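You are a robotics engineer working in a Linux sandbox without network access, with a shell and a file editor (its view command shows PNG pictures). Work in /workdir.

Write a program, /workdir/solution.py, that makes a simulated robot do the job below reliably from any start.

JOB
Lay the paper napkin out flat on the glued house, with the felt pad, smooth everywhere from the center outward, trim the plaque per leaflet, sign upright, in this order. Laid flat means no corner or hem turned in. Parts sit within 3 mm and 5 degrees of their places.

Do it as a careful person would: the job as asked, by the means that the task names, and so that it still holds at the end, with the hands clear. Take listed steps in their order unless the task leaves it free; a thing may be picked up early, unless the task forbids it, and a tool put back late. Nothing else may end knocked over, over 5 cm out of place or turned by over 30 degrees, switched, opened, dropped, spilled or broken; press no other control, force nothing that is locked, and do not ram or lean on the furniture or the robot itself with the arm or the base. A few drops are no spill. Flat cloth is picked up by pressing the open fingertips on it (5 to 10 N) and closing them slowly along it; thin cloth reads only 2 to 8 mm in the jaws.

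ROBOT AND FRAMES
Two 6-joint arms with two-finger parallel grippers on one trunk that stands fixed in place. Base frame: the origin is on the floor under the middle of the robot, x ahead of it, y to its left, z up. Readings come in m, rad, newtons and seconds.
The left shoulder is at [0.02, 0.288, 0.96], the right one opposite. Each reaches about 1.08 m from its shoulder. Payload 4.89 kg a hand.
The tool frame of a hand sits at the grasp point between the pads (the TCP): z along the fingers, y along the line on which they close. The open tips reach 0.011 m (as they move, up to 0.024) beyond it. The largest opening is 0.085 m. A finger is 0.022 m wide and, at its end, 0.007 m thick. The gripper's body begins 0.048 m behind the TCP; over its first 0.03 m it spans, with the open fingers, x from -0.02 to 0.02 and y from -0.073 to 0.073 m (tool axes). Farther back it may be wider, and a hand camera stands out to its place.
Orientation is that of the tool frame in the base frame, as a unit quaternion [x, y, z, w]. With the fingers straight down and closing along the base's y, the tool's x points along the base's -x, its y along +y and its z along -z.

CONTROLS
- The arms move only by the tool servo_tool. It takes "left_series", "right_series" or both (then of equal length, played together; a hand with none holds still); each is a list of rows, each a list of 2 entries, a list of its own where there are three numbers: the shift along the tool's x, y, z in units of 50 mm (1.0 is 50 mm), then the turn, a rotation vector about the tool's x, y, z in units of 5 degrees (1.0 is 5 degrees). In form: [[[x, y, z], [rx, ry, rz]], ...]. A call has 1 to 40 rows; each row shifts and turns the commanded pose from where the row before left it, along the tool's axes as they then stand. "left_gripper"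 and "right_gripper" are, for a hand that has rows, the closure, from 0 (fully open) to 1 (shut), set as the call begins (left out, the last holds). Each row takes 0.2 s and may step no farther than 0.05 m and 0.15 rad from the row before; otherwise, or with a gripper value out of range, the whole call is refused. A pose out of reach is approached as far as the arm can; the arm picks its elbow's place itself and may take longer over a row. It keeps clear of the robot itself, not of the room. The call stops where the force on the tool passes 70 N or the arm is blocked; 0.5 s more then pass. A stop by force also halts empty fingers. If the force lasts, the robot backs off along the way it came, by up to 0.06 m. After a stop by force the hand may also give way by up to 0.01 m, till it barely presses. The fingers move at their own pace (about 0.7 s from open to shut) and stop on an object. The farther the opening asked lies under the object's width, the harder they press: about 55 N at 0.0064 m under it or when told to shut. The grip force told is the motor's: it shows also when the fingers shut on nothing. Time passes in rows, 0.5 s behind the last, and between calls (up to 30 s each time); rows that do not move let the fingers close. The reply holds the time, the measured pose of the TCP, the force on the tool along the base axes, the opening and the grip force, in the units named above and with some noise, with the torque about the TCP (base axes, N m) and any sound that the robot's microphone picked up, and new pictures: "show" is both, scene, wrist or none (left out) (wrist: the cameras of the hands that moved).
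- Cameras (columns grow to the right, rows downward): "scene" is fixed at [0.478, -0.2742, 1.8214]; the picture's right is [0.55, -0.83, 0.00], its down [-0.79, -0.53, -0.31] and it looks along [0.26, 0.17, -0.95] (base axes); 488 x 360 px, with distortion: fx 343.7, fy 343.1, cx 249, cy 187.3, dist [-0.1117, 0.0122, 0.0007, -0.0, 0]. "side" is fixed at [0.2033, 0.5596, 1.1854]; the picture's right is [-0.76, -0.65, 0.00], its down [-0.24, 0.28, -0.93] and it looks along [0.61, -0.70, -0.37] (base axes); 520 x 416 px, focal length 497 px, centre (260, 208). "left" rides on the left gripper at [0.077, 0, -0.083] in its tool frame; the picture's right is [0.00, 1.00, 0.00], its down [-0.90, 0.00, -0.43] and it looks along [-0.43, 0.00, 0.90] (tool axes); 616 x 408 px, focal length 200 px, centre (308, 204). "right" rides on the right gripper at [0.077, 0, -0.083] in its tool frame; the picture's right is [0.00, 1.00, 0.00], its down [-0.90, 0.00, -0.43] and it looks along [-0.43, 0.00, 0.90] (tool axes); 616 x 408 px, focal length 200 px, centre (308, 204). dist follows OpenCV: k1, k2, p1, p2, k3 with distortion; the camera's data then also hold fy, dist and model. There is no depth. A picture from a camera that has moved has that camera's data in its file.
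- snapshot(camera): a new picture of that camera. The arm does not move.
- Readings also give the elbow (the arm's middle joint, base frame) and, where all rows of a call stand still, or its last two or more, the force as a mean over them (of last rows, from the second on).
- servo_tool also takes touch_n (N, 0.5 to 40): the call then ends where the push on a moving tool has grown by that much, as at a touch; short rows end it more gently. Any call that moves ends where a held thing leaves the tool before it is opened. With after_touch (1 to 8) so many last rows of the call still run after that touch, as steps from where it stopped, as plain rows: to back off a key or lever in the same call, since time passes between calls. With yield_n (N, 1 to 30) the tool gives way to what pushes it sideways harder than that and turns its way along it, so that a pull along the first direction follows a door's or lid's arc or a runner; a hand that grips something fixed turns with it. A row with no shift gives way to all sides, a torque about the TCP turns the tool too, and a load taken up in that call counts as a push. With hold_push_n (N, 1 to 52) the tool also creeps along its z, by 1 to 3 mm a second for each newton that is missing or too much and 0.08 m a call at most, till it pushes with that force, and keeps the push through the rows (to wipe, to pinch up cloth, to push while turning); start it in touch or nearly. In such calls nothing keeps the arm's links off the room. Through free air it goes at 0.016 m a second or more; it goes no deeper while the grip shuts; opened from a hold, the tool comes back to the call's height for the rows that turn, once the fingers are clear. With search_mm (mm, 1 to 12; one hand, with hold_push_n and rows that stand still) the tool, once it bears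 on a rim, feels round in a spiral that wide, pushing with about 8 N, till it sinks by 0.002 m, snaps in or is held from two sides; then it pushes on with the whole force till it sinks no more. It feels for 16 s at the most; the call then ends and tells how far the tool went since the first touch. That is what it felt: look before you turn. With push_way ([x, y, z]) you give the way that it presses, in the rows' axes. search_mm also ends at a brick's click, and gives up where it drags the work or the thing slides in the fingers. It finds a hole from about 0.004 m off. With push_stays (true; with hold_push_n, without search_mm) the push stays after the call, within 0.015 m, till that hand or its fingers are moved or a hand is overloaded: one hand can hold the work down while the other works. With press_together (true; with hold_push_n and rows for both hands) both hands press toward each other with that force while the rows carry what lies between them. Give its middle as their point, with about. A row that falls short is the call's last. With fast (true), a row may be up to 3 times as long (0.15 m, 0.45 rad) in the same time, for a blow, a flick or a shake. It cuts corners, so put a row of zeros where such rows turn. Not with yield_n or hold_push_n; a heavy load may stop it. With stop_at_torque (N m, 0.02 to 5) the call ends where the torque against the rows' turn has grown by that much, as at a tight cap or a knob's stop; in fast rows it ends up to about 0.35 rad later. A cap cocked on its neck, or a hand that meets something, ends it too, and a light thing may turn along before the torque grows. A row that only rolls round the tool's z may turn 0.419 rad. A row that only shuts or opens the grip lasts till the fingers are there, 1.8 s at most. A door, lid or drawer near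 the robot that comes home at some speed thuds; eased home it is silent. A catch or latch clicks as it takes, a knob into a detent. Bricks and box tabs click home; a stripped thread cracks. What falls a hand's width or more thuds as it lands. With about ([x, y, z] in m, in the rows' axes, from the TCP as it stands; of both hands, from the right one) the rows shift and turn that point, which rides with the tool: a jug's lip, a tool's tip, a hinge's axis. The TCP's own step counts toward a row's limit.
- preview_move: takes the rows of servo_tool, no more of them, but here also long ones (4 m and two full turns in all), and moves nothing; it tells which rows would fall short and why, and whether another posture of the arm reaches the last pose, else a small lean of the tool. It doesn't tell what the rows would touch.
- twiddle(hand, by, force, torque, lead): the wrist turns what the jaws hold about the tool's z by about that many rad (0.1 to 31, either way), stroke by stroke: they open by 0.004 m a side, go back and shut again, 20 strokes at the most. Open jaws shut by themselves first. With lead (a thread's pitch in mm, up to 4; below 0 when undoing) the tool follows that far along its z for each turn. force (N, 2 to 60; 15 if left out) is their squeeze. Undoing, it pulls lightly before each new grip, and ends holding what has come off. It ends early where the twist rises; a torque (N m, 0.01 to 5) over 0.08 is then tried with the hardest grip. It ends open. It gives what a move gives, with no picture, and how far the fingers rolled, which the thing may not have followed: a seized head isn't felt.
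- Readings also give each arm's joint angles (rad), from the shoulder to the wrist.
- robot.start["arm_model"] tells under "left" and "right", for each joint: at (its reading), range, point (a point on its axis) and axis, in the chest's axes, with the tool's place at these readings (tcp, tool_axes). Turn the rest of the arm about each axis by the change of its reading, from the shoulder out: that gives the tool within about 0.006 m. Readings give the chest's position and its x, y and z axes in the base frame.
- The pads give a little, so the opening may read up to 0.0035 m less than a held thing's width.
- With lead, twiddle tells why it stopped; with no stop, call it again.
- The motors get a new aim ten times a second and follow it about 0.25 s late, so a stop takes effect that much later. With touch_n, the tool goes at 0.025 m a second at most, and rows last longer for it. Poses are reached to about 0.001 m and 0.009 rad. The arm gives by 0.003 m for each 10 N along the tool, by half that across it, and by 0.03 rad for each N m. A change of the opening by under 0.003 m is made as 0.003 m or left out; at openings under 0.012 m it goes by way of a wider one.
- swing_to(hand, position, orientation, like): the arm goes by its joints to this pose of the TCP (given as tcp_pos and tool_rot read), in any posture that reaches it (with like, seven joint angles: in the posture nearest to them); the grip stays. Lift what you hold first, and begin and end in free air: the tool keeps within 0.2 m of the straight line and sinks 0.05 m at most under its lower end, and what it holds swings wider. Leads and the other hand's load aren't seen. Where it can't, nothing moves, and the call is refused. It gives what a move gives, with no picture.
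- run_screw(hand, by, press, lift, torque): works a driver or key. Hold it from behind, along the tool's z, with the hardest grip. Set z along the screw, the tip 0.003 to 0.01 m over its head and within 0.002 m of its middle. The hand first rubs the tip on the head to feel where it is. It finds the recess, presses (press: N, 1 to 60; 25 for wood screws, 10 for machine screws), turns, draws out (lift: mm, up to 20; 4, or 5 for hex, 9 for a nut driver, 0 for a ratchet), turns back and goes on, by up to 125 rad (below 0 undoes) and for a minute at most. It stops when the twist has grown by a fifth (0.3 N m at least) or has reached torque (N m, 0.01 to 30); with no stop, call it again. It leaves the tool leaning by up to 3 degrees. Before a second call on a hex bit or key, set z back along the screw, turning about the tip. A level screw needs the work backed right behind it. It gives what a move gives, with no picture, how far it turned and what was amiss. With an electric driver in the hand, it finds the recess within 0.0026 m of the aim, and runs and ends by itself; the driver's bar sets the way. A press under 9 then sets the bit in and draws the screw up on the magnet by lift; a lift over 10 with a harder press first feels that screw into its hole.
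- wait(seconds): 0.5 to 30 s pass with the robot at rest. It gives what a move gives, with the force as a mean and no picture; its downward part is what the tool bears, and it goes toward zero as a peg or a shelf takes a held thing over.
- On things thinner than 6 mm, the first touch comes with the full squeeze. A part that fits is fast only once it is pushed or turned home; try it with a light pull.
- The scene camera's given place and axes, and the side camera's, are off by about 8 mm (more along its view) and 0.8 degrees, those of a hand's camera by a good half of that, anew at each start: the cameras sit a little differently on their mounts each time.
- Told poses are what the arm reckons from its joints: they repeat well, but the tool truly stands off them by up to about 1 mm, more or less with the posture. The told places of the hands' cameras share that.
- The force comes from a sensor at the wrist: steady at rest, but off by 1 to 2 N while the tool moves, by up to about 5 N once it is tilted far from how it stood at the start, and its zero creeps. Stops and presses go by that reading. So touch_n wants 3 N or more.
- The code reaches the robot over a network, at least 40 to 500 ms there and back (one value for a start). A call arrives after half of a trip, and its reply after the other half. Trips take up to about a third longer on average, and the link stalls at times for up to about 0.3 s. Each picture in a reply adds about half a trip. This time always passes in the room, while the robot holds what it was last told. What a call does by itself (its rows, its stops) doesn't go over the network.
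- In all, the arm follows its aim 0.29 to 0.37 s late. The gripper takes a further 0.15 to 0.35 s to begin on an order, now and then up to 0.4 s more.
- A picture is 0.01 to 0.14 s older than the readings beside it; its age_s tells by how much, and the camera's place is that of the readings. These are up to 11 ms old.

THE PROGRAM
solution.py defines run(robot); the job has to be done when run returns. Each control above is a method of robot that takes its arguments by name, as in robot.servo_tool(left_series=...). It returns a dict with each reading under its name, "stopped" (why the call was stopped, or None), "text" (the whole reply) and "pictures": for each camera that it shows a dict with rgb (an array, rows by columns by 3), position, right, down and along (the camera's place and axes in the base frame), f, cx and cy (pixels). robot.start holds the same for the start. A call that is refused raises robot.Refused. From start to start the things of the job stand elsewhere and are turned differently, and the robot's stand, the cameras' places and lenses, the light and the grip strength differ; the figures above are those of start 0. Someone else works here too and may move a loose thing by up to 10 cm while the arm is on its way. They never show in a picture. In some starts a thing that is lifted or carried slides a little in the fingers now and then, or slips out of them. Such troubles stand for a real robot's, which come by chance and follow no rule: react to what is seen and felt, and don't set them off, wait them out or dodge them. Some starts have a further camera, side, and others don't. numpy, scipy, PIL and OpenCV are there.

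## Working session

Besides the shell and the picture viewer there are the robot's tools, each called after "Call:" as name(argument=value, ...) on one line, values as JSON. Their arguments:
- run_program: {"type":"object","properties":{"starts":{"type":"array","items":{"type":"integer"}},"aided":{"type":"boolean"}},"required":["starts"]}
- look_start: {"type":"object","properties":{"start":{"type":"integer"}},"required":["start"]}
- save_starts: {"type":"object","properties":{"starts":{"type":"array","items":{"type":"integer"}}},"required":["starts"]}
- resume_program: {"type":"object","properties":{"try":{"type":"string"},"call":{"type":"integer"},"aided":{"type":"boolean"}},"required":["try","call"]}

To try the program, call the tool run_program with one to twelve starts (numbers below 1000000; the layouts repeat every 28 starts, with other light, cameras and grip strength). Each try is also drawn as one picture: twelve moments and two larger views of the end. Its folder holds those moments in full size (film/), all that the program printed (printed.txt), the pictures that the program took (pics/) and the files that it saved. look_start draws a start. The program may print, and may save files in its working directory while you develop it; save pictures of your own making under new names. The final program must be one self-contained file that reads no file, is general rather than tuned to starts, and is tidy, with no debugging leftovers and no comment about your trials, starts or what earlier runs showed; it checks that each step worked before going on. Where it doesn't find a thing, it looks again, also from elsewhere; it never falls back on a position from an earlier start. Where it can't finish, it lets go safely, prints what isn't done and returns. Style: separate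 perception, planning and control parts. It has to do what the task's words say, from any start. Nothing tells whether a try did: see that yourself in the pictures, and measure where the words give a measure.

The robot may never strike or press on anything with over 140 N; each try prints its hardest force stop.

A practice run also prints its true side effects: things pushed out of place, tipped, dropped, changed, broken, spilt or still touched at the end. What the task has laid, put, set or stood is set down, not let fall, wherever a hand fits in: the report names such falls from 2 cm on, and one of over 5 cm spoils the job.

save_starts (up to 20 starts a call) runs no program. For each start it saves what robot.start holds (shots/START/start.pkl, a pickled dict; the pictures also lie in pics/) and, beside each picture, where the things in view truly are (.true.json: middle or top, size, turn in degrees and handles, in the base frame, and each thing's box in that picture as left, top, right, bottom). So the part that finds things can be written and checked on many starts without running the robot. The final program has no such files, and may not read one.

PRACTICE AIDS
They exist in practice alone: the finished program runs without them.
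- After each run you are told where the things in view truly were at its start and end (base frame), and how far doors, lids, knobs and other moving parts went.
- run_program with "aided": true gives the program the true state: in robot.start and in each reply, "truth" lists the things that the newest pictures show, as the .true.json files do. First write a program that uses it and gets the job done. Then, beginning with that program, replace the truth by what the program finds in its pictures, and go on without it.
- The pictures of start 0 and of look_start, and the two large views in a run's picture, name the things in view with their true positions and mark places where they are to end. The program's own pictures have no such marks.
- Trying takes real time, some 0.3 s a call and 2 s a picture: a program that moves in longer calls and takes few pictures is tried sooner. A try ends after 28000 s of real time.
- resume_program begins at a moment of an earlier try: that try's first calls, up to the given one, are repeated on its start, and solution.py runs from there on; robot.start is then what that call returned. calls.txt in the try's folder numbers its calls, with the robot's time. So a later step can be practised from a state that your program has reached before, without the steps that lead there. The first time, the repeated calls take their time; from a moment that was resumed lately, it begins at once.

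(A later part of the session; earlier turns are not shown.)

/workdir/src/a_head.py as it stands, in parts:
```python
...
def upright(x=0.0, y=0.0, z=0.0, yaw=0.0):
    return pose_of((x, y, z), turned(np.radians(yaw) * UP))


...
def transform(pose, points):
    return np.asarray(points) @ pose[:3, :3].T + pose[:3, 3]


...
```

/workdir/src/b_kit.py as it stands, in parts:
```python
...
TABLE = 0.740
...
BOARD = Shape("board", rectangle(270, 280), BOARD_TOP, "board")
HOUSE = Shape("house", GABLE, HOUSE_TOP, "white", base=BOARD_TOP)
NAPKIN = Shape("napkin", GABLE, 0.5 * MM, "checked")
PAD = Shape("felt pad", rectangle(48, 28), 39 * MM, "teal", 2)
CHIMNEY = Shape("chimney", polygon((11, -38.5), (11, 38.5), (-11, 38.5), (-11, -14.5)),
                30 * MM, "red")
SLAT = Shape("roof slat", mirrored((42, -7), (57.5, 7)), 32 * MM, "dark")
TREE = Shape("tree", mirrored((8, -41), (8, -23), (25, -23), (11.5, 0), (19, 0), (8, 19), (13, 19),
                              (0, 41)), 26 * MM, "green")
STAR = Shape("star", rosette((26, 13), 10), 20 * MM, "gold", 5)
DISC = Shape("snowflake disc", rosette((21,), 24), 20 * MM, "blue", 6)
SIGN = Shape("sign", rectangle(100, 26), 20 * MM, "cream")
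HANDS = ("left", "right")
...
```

Call:
run_program(starts=[35,37,38,42,43,49,59,69], aided=true)

```text
start 35: the program ran to its end; ended at 110 s after 59 calls; force stops 0; side effects: none; picture: runs/047_start35/film.png
truly, at the start (base frame, m): paper napkin middle [0.782, 0.122, 0.741], its own corners [[0.714, 0.176, 0.74], [0.714, 0.068, 0.74], [0.822, 0.068, 0.74], [0.822, 0.176, 0.741]], 100% lying open; glued house top [0.832, -0.12, 0.778], turned 2.0 degrees; felt pad middle [0.816, 0.245, 0.759], turned -115.0 degrees; plaque middle [0.832, -0.108, 0.759], turned 2.0 degrees; roof slat middle [0.691, -0.447, 0.756], turned 78.0 degrees; roof slat middle [0.766, -0.588, 0.756], turned -19.0 degrees; chimney middle [0.768, -0.504, 0.755], turned -123.0 degrees; flat tree middle [0.924, -0.349, 0.753], turned -61.0 degrees; flat tree middle [0.796, -0.422, 0.753], turned 94.0 degrees; star middle [0.829, -0.33, 0.75], turned -174.0 degrees; snowflake disc middle [0.723, 0.224, 0.75], turned 92.0 degrees; noel sign middle [0.74, -0.327, 0.75], turned -93.0 degrees; gold tree middle [0.727, 0.307, 0.772], turned -180.0 degrees; tiny house middle [0.727, 0.375, 0.773], turned -84.0 degrees
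truly, at the end (base frame, m): paper napkin middle [0.782, 0.122, 0.741], its own corners [[0.714, 0.176, 0.74], [0.714, 0.068, 0.74], [0.822, 0.068, 0.74], [0.822, 0.176, 0.741]], 100% lying open; glued house top [0.832, -0.12, 0.778], turned 2.0 degrees; felt pad middle [0.816, 0.245, 0.759], turned -115.0 degrees; plaque middle [0.832, -0.108, 0.759], turned 2.0 degrees; roof slat middle [0.691, -0.447, 0.756], turned 78.0 degrees; roof slat middle [0.766, -0.588, 0.756], turned -19.0 degrees; chimney middle [0.768, -0.504, 0.755], turned -123.0 degrees; flat tree middle [0.924, -0.349, 0.753], turned -61.0 degrees; flat tree middle [0.796, -0.422, 0.753], turned 94.0 degrees; star middle [0.829, -0.33, 0.75], turned -174.0 degrees; snowflake disc middle [0.723, 0.224, 0.75], turned 92.0 degrees; noel sign middle [0.74, -0.327, 0.75], turned -93.0 degrees; tiny house middle [0.727, 0.375, 0.773], turned -84.0 degrees; gold tree middle [0.727, 0.307, 0.772], turned -180.0 degrees; favor base middle [0.725, 0.48, 0.753], turned -90.0 degrees; white tray middle [0.89, 0.425, 0.751], turned -90.0 degrees

start 37: the program ran to its end; ended at 108 s after 59 calls; force stops 0; side effects: none; picture: runs/047_start37/film.png
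truly, at the start (base frame, m): paper napkin middle [0.732, 0.222, 0.741], its own corners [[0.664, 0.276, 0.74], [0.664, 0.168, 0.74], [0.772, 0.168, 0.74], [0.772, 0.276, 0.741]], 100% lying open; glued house top [0.854, 0.011, 0.778], turned 176.0 degrees; felt pad middle [0.762, 0.323, 0.759], turned 109.0 degrees; plaque middle [0.853, -0.001, 0.759], turned 176.0 degrees; roof slat middle [0.668, -0.212, 0.756], turned -166.0 degrees; roof slat middle [0.691, -0.305, 0.756], turned 141.0 degrees; chimney middle [0.884, -0.436, 0.755], turned 113.0 degrees; flat tree middle [0.789, -0.225, 0.753], turned -167.0 degrees; flat tree middle [0.957, -0.319, 0.753], turned -169.0 degrees; star middle [0.931, -0.231, 0.75], turned -90.0 degrees; snowflake disc middle [0.672, 0.33, 0.75], turned -127.0 degrees; noel sign middle [0.665, 0.028, 0.75], turned -73.0 degrees; gold tree middle [0.677, 0.407, 0.772], turned -180.0 degrees; tiny house middle [0.677, 0.475, 0.773], turned -84.0 degrees; favor base middle [0.675, 0.58, 0.753], turned -90.0 degrees
truly, at the end (base frame, m): paper napkin middle [0.732, 0.222, 0.741], its own corners [[0.664, 0.276, 0.74], [0.664, 0.168, 0.74], [0.772, 0.168, 0.74], [0.772, 0.276, 0.741]], 100% lying open; glued house top [0.854, 0.011, 0.778], turned 176.0 degrees; felt pad middle [0.762, 0.323, 0.759], turned 109.0 degrees; plaque middle [0.853, -0.001, 0.759], turned 176.0 degrees; roof slat middle [0.668, -0.212, 0.756], turned -166.0 degrees; roof slat middle [0.691, -0.305, 0.756], turned 141.0 degrees; chimney middle [0.884, -0.436, 0.755], turned 113.0 degrees; flat tree middle [0.789, -0.225, 0.753], turned -167.0 degrees; flat tree middle [0.957, -0.319, 0.753], turned -169.0 degrees; star middle [0.931, -0.231,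 0.75], turned -90.0 degrees; snowflake disc middle [0.672, 0.33, 0.75], turned -127.0 degrees; noel sign middle [0.665, 0.028, 0.75], turned -73.0 degrees; gold tree middle [0.677, 0.407, 0.772], turned -180.0 degrees; tiny house middle [0.677, 0.475, 0.773], turned -84.0 degrees; favor base middle [0.675, 0.58, 0.753], turned -90.0 degrees; white tray middle [0.84, 0.525, 0.751], turned -90.0 degrees

start 38: the program ran to its end; ended at 92 s after 59 calls; force stops 0; side effects: none; picture: runs/047_start38/film.png
truly, at the start (base frame, m): paper napkin middle [0.732, 0.222, 0.741], its own corners [[0.664, 0.276, 0.74], [0.664, 0.168, 0.74], [0.772, 0.168, 0.74], [0.772, 0.276, 0.741]], 100% lying open; glued house top [0.841, -0.007, 0.778], turned 86.0 degrees; felt pad middle [0.863, 0.244, 0.759], turned -116.0 degrees; plaque middle [0.829, -0.006, 0.759], turned 86.0 degrees; roof slat middle [0.767, -0.258, 0.756], turned 70.0 degrees; roof slat middle [0.684, -0.462, 0.756], turned -169.0 degrees; chimney middle [0.74, -0.381, 0.755], turned -91.0 degrees; flat tree middle [0.876, -0.279, 0.753], turned -75.0 degrees; flat tree middle [0.859, -0.436, 0.753], turned -122.0 degrees; star middle [0.656, -0.361, 0.75], turned 80.0 degrees; snowflake disc middle [0.636, 0.296, 0.75], turned 93.0 degrees; noel sign middle [0.687, -0.254, 0.75], turned -94.0 degrees; gold tree middle [0.677, 0.407, 0.772], turned -180.0 degrees; tiny house middle [0.677, 0.475, 0.773], turned -84.0 degrees
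truly, at the end (base frame, m): paper napkin middle [0.732, 0.222, 0.741], its own corners [[0.664, 0.276, 0.74], [0.664, 0.168, 0.74], [0.772, 0.168, 0.74], [0.772, 0.276, 0.741]], 100% lying open; glued house top [0.841, -0.007, 0.778], turned 86.0 degrees; felt pad middle [0.863, 0.244, 0.759], turned -116.0 degrees; plaque middle [0.829, -0.006, 0.759], turned 86.0 degrees; roof slat middle [0.767, -0.258, 0.756], turned 70.0 degrees; roof slat middle [0.684, -0.462, 0.756], turned -169.0 degrees; chimney middle [0.74, -0.381, 0.755], turned -91.0 degrees; flat tree middle [0.876, -0.279, 0.753], turned -75.0 degrees; flat tree middle [0.859, -0.436, 0.753], turned -122.0 degrees; star middle [0.656, -0.361, 0.75], turned 80.0 degrees; snowflake disc middle [0.636, 0.296, 0.75], turned 93.0 degrees; noel sign middle [0.687, -0.254, 0.75], turned -94.0 degrees; gold tree middle [0.677, 0.407, 0.772], turned -180.0 degrees; tiny house middle [0.677, 0.475, 0.773], turned -84.0 degrees; favor base middle [0.675, 0.58, 0.753], turned -90.0 degrees; white tray middle [0.84, 0.525, 0.751], turned -90.0 degrees

start 42: the program ran to its end; ended at 97 s after 59 calls; force stops 0; side effects: none; picture: runs/047_start42/film.png
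truly, at the start (base frame, m): paper napkin middle [0.782, 0.172, 0.741], its own corners [[0.714, 0.226, 0.74], [0.714, 0.118, 0.74], [0.822, 0.118, 0.74], [0.822, 0.226, 0.741]], 100% lying open; glued house top [0.83, -0.031, 0.778], turned -88.0 degrees; felt pad middle [0.894, 0.315, 0.759], turned 139.0 degrees; plaque middle [0.842, -0.03, 0.759], turned -88.0 degrees; roof slat middle [0.688, -0.268, 0.756], turned -79.0 degrees; roof slat middle [0.82, -0.45, 0.756], turned -75.0 degrees; chimney middle [0.939, -0.277, 0.755], turned 137.0 degrees; flat tree middle [0.81, -0.29, 0.753], turned 170.0 degrees; flat tree middle [0.97, -0.483, 0.753], turned 124.0 degrees; star middle [0.931, -0.37, 0.75], turned -28.0 degrees; snowflake disc middle [0.786, 0.314, 0.75], turned 162.0 degrees; noel sign middle [0.743, -0.253, 0.75], turned 86.0 degrees; gold tree middle [0.727, 0.357, 0.772], turned -180.0 degrees
truly, at the end (base frame, m): paper napkin middle [0.782, 0.172, 0.741], its own corners [[0.714, 0.226, 0.74], [0.714, 0.118, 0.74], [0.822, 0.118, 0.74], [0.822, 0.226, 0.741]], 100% lying open; glued house top [0.83, -0.031, 0.778], turned -88.0 degrees; felt pad middle [0.894, 0.315, 0.759], turned 139.0 degrees; plaque middle [0.842, -0.03, 0.759], turned -88.0 degrees; roof slat middle [0.688, -0.268, 0.756], turned -79.0 degrees; roof slat middle [0.82, -0.45, 0.756], turned -75.0 degrees; chimney middle [0.939, -0.277, 0.755], turned 137.0 degrees; flat tree middle [0.81, -0.29, 0.753], turned 170.0 degrees; flat tree middle [0.97, -0.483, 0.753], turned 124.0 degrees; star middle [0.931, -0.37, 0.75], turned -28.0 degrees; snowflake disc middle [0.786, 0.314, 0.75], turned 162.0 degrees; noel sign middle [0.743, -0.253, 0.75], turned 86.0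 degrees; gold tree middle [0.727, 0.357, 0.772], turned -180.0 degrees; tiny house middle [0.727, 0.425, 0.773], turned -84.0 degrees; favor base middle [0.725, 0.53, 0.753], turned -90.0 degrees; white tray middle [0.89, 0.475, 0.751], turned -90.0 degrees

start 43: the program ran to its end; ended at 117 s after 59 calls; force stops 0; side effects: none; picture: runs/047_start43/film.png
truly, at the start (base frame, m): paper napkin middle [0.782, 0.172, 0.741], its own corners [[0.714, 0.226, 0.74], [0.714, 0.118, 0.74], [0.822, 0.118, 0.74], [0.823, 0.226, 0.741]], 100% lying open; glued house top [0.844, -0.041, 0.778], turned -90.0 degrees; felt pad middle [0.951, 0.247, 0.759], turned -100.0 degrees; plaque middle [0.856, -0.041, 0.759], turned -90.0 degrees; roof slat middle [0.921, -0.246, 0.756], turned 162.0 degrees; roof slat middle [0.69, -0.347, 0.756], turned -89.0 degrees; chimney middle [0.871, -0.495, 0.755], turned 178.0 degrees; flat tree middle [0.754, -0.36, 0.753], turned -1.0 degrees; flat tree middle [0.9, -0.328, 0.753], turned 83.0 degrees; star middle [0.799, -0.24, 0.75], turned -163.0 degrees; snowflake disc middle [0.743, 0.271, 0.75], turned -21.0 degrees; noel sign middle [0.766, -0.538, 0.75], turned -13.0 degrees; gold tree middle [0.727, 0.357, 0.772], turned 180.0 degrees
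truly, at the end (base frame, m): paper napkin middle [0.782, 0.172, 0.741], its own corners [[0.714, 0.226, 0.74], [0.714, 0.118, 0.74], [0.822, 0.118, 0.74], [0.823, 0.226, 0.741]], 100% lying open; glued house top [0.844, -0.041, 0.778], turned -90.0 degrees; felt pad middle [0.951, 0.247, 0.759], turned -100.0 degrees; plaque middle [0.856, -0.041, 0.759], turned -90.0 degrees; roof slat middle [0.921, -0.246, 0.756], turned 162.0 degrees; roof slat middle [0.69, -0.347, 0.756], turned -89.0 degrees; chimney middle [0.871, -0.495, 0.755], turned 178.0 degrees; flat tree middle [0.754, -0.36, 0.753], turned -1.0 degrees; flat tree middle [0.9, -0.328, 0.753], turned 83.0 degrees; star middle [0.799, -0.24, 0.75], turned -163.0 degrees; snowflake disc middle [0.743, 0.271, 0.75], turned -21.0 degrees; noel sign middle [0.766, -0.538, 0.75], turned -13.0 degrees; gold tree middle [0.727, 0.357, 0.772], turned 180.0 degrees; tiny house middle [0.727, 0.425, 0.773], turned -84.0 degrees; favor base middle [0.725, 0.53, 0.753], turned -90.0 degrees; white tray middle [0.89, 0.475, 0.751], turned -90.0 degrees

start 49: the program ran to its end; ended at 89 s after 59 calls; force stops 0; side effects: none; picture: runs/047_start49/film.png
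truly, at the start (base frame, m): paper napkin middle [0.732, 0.222, 0.741], its own corners [[0.664, 0.276, 0.74], [0.664, 0.168, 0.74], [0.772, 0.168, 0.74], [0.773, 0.276, 0.741]], 100% lying open; glued house top [0.811, 0.01, 0.778], turned 85.0 degrees; felt pad middle [0.741, 0.332, 0.759], turned 95.0 degrees; plaque middle [0.799, 0.011, 0.759], turned 85.0 degrees; roof slat middle [0.652, -0.225, 0.756], turned -89.0 degrees; roof slat middle [0.613, -0.235, 0.756], turned 88.0 degrees; chimney middle [0.73, -0.385, 0.755], turned 113.0 degrees; flat tree middle [0.771, -0.214, 0.753], turned -3.0 degrees; flat tree middle [0.923, -0.337, 0.753], turned 146.0 degrees; star middle [0.866, -0.242, 0.75], turned 176.0 degrees; snowflake disc middle [0.673, 0.322, 0.75], turned 97.0 degrees; noel sign middle [0.703, -0.217, 0.75], turned -85.0 degrees; gold tree middle [0.677, 0.407, 0.772], turned 180.0 degrees; tiny house middle [0.677, 0.475, 0.773], turned -84.0 degrees
truly, at the end (base frame, m): paper napkin middle [0.732, 0.222, 0.741], its own corners [[0.664, 0.276, 0.74], [0.664, 0.168, 0.74], [0.772, 0.168, 0.74], [0.773, 0.276, 0.741]], 100% lying open; glued house top [0.811, 0.01, 0.778], turned 85.0 degrees; felt pad middle [0.741, 0.332, 0.759], turned 95.0 degrees; plaque middle [0.799, 0.011, 0.759], turned 85.0 degrees; roof slat middle [0.652, -0.225, 0.756], turned -89.0 degrees; roof slat middle [0.613, -0.235, 0.756], turned 88.0 degrees; chimney middle [0.73, -0.385, 0.755], turned 113.0 degrees; flat tree middle [0.771, -0.214, 0.753], turned -3.0 degrees; flat tree middle [0.923, -0.337, 0.753], turned 146.0 degrees; star middle [0.866, -0.242, 0.75], turned 176.0 degrees; snowflake disc middle [0.673, 0.322, 0.75], turned 97.0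 degrees; noel sign middle [0.703, -0.217, 0.75], turned -85.0 degrees; gold tree middle [0.677, 0.407, 0.772], turned 180.0 degrees; tiny house middle [0.677, 0.475, 0.773], turned -84.0 degrees; favor base middle [0.675, 0.58, 0.753], turned -90.0 degrees; white tray middle [0.84, 0.525, 0.751], turned -90.0 degrees

start 59: the program ran to its end; ended at 101 s after 59 calls; force stops 0; side effects: none; picture: runs/047_start59/film.png
truly, at the start (base frame, m): paper napkin middle [0.732, 0.222, 0.741], its own corners [[0.664, 0.276, 0.74], [0.664, 0.168, 0.74], [0.772, 0.168, 0.74], [0.773, 0.276, 0.741]], 100% lying open; glued house top [0.765, 0.014, 0.778], turned -89.0 degrees; felt pad middle [0.902, 0.368, 0.759], turned 14.0 degrees; plaque middle [0.777, 0.014, 0.759], turned -89.0 degrees; roof slat middle [0.832, -0.328, 0.756], turned 160.0 degrees; roof slat middle [0.716, -0.399, 0.756], turned -58.0 degrees; chimney middle [0.67, -0.194, 0.755], turned 4.0 degrees; flat tree middle [0.771, -0.221, 0.753], turned -179.0 degrees; flat tree middle [0.929, -0.195, 0.753], turned -35.0 degrees; star middle [0.84, -0.427, 0.75], turned 75.0 degrees; snowflake disc middle [0.64, 0.355, 0.75], turned 94.0 degrees; noel sign middle [0.682, -0.489, 0.75], turned 178.0 degrees; gold tree middle [0.677, 0.407, 0.772], turned 180.0 degrees; tiny house middle [0.677, 0.475, 0.773], turned -84.0 degrees
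truly, at the end (base frame, m): paper napkin middle [0.732, 0.222, 0.741], its own corners [[0.664, 0.276, 0.74], [0.664, 0.168, 0.74], [0.772, 0.168, 0.74], [0.773, 0.276, 0.741]], 100% lying open; glued house top [0.765, 0.014, 0.778], turned -89.0 degrees; felt pad middle [0.902, 0.368, 0.759], turned 14.0 degrees; plaque middle [0.777, 0.014, 0.759], turned -89.0 degrees; roof slat middle [0.832, -0.328, 0.756], turned 160.0 degrees; roof slat middle [0.716, -0.399, 0.756], turned -58.0 degrees; chimney middle [0.67, -0.194, 0.755], turned 4.0 degrees; flat tree middle [0.771, -0.221, 0.753], turned -179.0 degrees; flat tree middle [0.929, -0.195, 0.753], turned -35.0 degrees; star middle [0.84, -0.427, 0.75], turned 75.0 degrees; snowflake disc middle [0.64, 0.355, 0.75], turned 94.0 degrees; noel sign middle [0.682, -0.489, 0.75], turned 178.0 degrees; gold tree middle [0.677, 0.407, 0.772], turned 180.0 degrees; tiny house middle [0.677, 0.475, 0.773], turned -84.0 degrees; favor base middle [0.675, 0.58, 0.753], turned -90.0 degrees; white tray middle [0.84, 0.525, 0.751], turned -90.0 degrees

start 69: the program ran to its end; ended at 91 s after 59 calls; force stops 0; side effects: none; picture: runs/047_start69/film.png
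truly, at the start (base frame, m): paper napkin middle [0.732, 0.222, 0.741], its own corners [[0.664, 0.276, 0.74], [0.664, 0.168, 0.74], [0.772, 0.168, 0.74], [0.773, 0.276, 0.741]], 100% lying open; glued house top [0.77, 0.013, 0.778], turned -86.0 degrees; felt pad middle [0.667, 0.341, 0.759], turned -82.0 degrees; plaque middle [0.782, 0.014, 0.759], turned -86.0 degrees; roof slat middle [0.64, -0.252, 0.756], turned -80.0 degrees; roof slat middle [0.925, -0.352, 0.756], turned 154.0 degrees; chimney middle [0.799, -0.353, 0.755], turned 78.0 degrees; flat tree middle [0.794, -0.225, 0.753], turned -169.0 degrees; flat tree middle [0.677, -0.484, 0.753], turned -99.0 degrees; star middle [0.909, -0.27, 0.75], turned -108.0 degrees; snowflake disc middle [0.623, 0.239, 0.75], turned 60.0 degrees; noel sign middle [0.708, -0.252, 0.75], turned -97.0 degrees; gold tree middle [0.677, 0.407, 0.772], turned 180.0 degrees; tiny house middle [0.677, 0.475, 0.773], turned -84.0 degrees
truly, at the end (base frame, m): paper napkin middle [0.732, 0.222, 0.741], its own corners [[0.664, 0.276, 0.74], [0.664, 0.168, 0.74], [0.772, 0.168, 0.74], [0.773, 0.276, 0.741]], 100% lying open; glued house top [0.77, 0.013, 0.778], turned -86.0 degrees; felt pad middle [0.667, 0.341, 0.759], turned -82.0 degrees; plaque middle [0.782, 0.014, 0.759], turned -86.0 degrees; roof slat middle [0.64, -0.252, 0.756], turned -80.0 degrees; roof slat middle [0.925, -0.352, 0.756], turned 154.0 degrees; chimney middle [0.799, -0.353, 0.755], turned 78.0 degrees; flat tree middle [0.794, -0.225, 0.753], turned -169.0 degrees; flat tree middle [0.677, -0.484, 0.753], turned -99.0 degrees; star middle [0.909, -0.27, 0.75], turned -108.0 degrees; snowflake disc middle [0.623, 0.239, 0.75], turned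 60.0 degrees; noel sign middle [0.708, -0.252, 0.75], turned -97.0 degrees; gold tree middle [0.677, 0.407, 0.772], turned 180.0 degrees; tiny house middle [0.677, 0.475, 0.773], turned -84.0 degrees; favor base middle [0.675, 0.58, 0.753], turned -90.0 degrees; white tray middle [0.84, 0.525, 0.751], turned -90.0 degrees
```

```bash
cd /workdir; cat > dev/data.py <<'E'
import pickle,glob,sys
np.set_printoptions(precision=4,suppress=True,linewidth=200)
NAMES={'chimney':CHIMNEY,'roof slat':SLAT,'flat tree':TREE,'star':STAR,'snowflake disc':DISC,'noel sign':SIGN,'felt pad':PAD,'plaque':HOUSE,'paper napkin':NAPKIN}
def truth_pose(t):
    sh=NAMES[t['name']]
    if sh is NAPKIN:
        C=np.array(t['own_corners']); d=C[1]+C[2]-C[0]-C[3]; yaw=np.degrees(np.arctan2(d[1],d[0]))
        return upright(*C[:,:2].mean(0),TABLE if C[0,2]<0.76 else 0.778,yaw)@upright(0,0.030)
    off=(sh.outline.max(0)+sh.outline.min(0))/2 if sh is not HOUSE else np.zeros(2)
    return upright(*t['centre'][:2],t['foot_top_z'][0],t['yaw'])@upright(*-off)
def load(d):
    D=pickle.load(open(d+'/data.pkl','rb')); T={}
    for e in D['log']:
        for t in e['truth']:
            if t['name'] in NAMES: T[(t['name'],tuple(np.round(t['centre'],2)))]=(NAMES[t['name']],truth_pose(t))
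    D['things']=list(T.values()); return D
RUNS=sorted(glob.glob('runs/046_*')+glob.glob('runs/047_*'))
E
cat > dev/t_col.py <<'E'
exec(open('src/a_head.py').read()+open('src/b_kit.py').read()+open('dev/data.py').read())
import matplotlib; matplotlib.use('Agg'); import matplotlib.pyplot as plt
E
python3 dev/t_col.py; cat > dev/t_col.py <<'E'
exec(open('src/a_head.py').read()+open('src/b_kit.py').read()+open('dev/data.py').read())
def proj(p,P):
    c=(P-p['position'])@np.array([p['right'],p['down'],p['along']]).T
    return c[:,:2]/c[:,2:]*p['f']+[p['cx'],p['cy']],c[:,2]
def feat(rgb):
    L=np.log(rgb.astype(np.float32)+8); return np.stack([L[...,0]-L[...,1],L[...,1]-L[...,2],L[...,1]],-1)
S={}
for d in RUNS:
    D=load(d); out=[]
    for h in HANDS:
        refs=[]
        for e in D['log']:
            if e['side']!=h: continue
            p=e['picture']; F=feat(cv2.GaussianBlur(p['rgb'],(0,0),0.7))
            wood=(F[...,0]>0.08)&(F[...,0]<0.45)&(F[...,1]>0.3)&(F[...,1]<0.9)&(F[...,2]>4.2)
            ref=np.r_[np.median(F[wood][:,:2],0),np.percentile(F[wood][:,2],80)]; refs.append(ref)
            if e['tag']=='start': continue
            ref0=np.r_[refs[1][:2],ref[2]]
            for sh,T in D['things']+[(BOARD,T) for sh,T in D['things'] if sh is HOUSE]:
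                m=np.zeros(F.shape[:2],np.uint8)
                uv,z=proj(p,transform(T,sh.corners))
                if z.min()<0.05 or uv[:,1].max()>235 or uv.min()<0 or uv[:,0].max()>616: continue
                n=len(sh.outline); q=np.round(uv).astype(np.int32)
                cv2.fillPoly(m,[q[n:]],1); cv2.fillPoly(m,[q[:n]],1)
                for i in range(n): cv2.fillPoly(m,[q[[i,(i+1)%n,(i+1)%n+n,i+n]]],1)
                m=cv2.erode(m,np.ones((11,11)))
                if m.sum()>5:
                    X=F[m>0]-ref0; S.setdefault(sh.colour,[]).append(X[np.random.randint(len(X),size=60)])
            X=F[wood]-ref0; S.setdefault('table',[]).append(X[np.random.randint(len(X),size=60)])
        refs=np.array(refs)[1:]; out.append('%s ref %s sd %s'%(h,refs[:3].mean(0).round(2),refs.std(0).round(2)))
    print(d,out)
col=dict(red=(0,0,255),dark=(0,0,0),green=(0,160,0),gold=(0,200,255),blue=(255,0,0),cream=(200,100,255),teal=(200,200,0),white=(150,150,150),checked=(230,200,200),board=(30,70,110),table=(0,120,255))
im=np.full((900,1800,3),255,np.uint8)
for g in np.arange(-2,2,0.2):
    for x0 in (0,900): cv2.line(im,(x0+int(450+g*400),0),(x0+int(450+g*400),900),(220,220,220)) if abs(g)<1.1 else 0
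    cv2.line(im,(0,int(350-g*300)),(1800,int(350-g*300)),(220,220,220))
for k in ('checked','board','table','white','red','dark','green','gold','blue','cream','teal'):
    X=np.vstack(S[k]); print(k,np.percentile(X,[3,50,97],axis=0).T.round(2).tolist())
    for a,b,l in X[np.random.randint(len(X),size=1500)]:
        cv2.circle(im,(int(450+a*400),int(350-b*300)),1,col[k],-1); cv2.circle(im,(int(1500+l*300),int(350-b*300)),1,col[k],-1)
cv2.imwrite('v/a.png',im)
E
python3 dev/t_col.py
```

```text
runs/046_start0 ['left ref [0.29 0.37 5.06] sd [0.01 0.01 0.09]', 'right ref [0.26 0.37 4.9 ] sd [0.01 0.01 0.09]']
runs/046_start2 ['left ref [0.22 0.36 5.11] sd [0.   0.01 0.08]', 'right ref [0.2  0.36 5.02] sd [0.   0.01 0.06]']
runs/047_start35 ['left ref [0.23 0.37 5.31] sd [0.   0.01 0.11]', 'right ref [0.25 0.37 5.2 ] sd [0.   0.01 0.09]']
runs/047_start37 ['left ref [0.23 0.35 4.89] sd [0.   0.01 0.04]', 'right ref [0.18 0.33 5.06] sd [0.   0.01 0.06]']
runs/047_start38 ['left ref [0.25 0.38 4.88] sd [0.01 0.01 0.06]', 'right ref [0.25 0.37 5.04] sd [0.   0.01 0.06]']
runs/047_start42 ['left ref [0.22 0.35 5.06] sd [0.   0.01 0.07]', 'right ref [0.22 0.34 5.11] sd [0.   0.   0.07]']
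runs/047_start43 ['left ref [0.22 0.35 5.16] sd [0.   0.01 0.06]', 'right ref [0.24 0.34 5.17] sd [0.   0.   0.06]']
runs/047_start49 ['left ref [0.24 0.35 5.15] sd [0.   0.01 0.06]', 'right ref [0.22 0.34 5.12] sd [0.   0.01 0.09]']
runs/047_start59 ['left ref [0.24 0.37 5.11] sd [0.01 0.01 0.06]', 'right ref [0.23 0.36 4.89] sd [0.01 0.01 0.05]']
runs/047_start69 ['left ref [0.23 0.38 5.24] sd [0.   0.01 0.06]', 'right ref [0.23 0.37 5.28] sd [0.   0.01 0.09]']
checked [[-0.22, -0.18, -0.12], [-0.38, -0.34, -0.3], [-1.23, -0.18, 0.43]]
board [[-0.23, -0.06, -0.02], [-0.38, -0.11, -0.04], [-0.83, -0.27, 0.43]]
table [[-0.05, -0.0, 0.06], [-0.06, -0.01, 0.08], [-0.66, -0.15, 0.13]]
white [[-0.24, -0.21, -0.18], [-0.38, -0.36, -0.32], [-0.04, 0.34, 0.52]]
red [[0.45, 0.63, 0.69], [-0.37, -0.32, -0.15], [-1.37, -0.85, -0.63]]
dark [[-0.22, -0.18, -0.06], [-0.44, -0.39, -0.18], [-1.7, -0.88, -0.57]]
green [[-0.62, -0.58, -0.42], [-0.16, -0.12, -0.05], [-1.15, -0.49, -0.21]]
gold [[-0.2, 0.05, 0.22], [0.06, 0.62, 1.02], [-0.97, -0.55, 0.44]]
blue [[-0.48, -0.25, -0.18], [-0.75, -0.44, -0.33], [-1.11, -0.07, 0.44]]
cream [[-0.24, -0.16, 0.01], [-0.36, -0.29, -0.21], [-0.3, 0.27, 0.51]]
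teal [[-0.74, -0.65, -0.28], [-0.35, -0.3, -0.14], [-0.98, -0.33, 0.05]]Traceback (most recent call last):
  File "/workdir/dev/t_col.py", line 2, in <module>
    import matplotlib; matplotlib.use('Agg'); import matplotlib.pyplot as plt
    ^^^^^^^^^^^^^^^^^
ModuleNotFoundError: No module named 'matplotlib'
```

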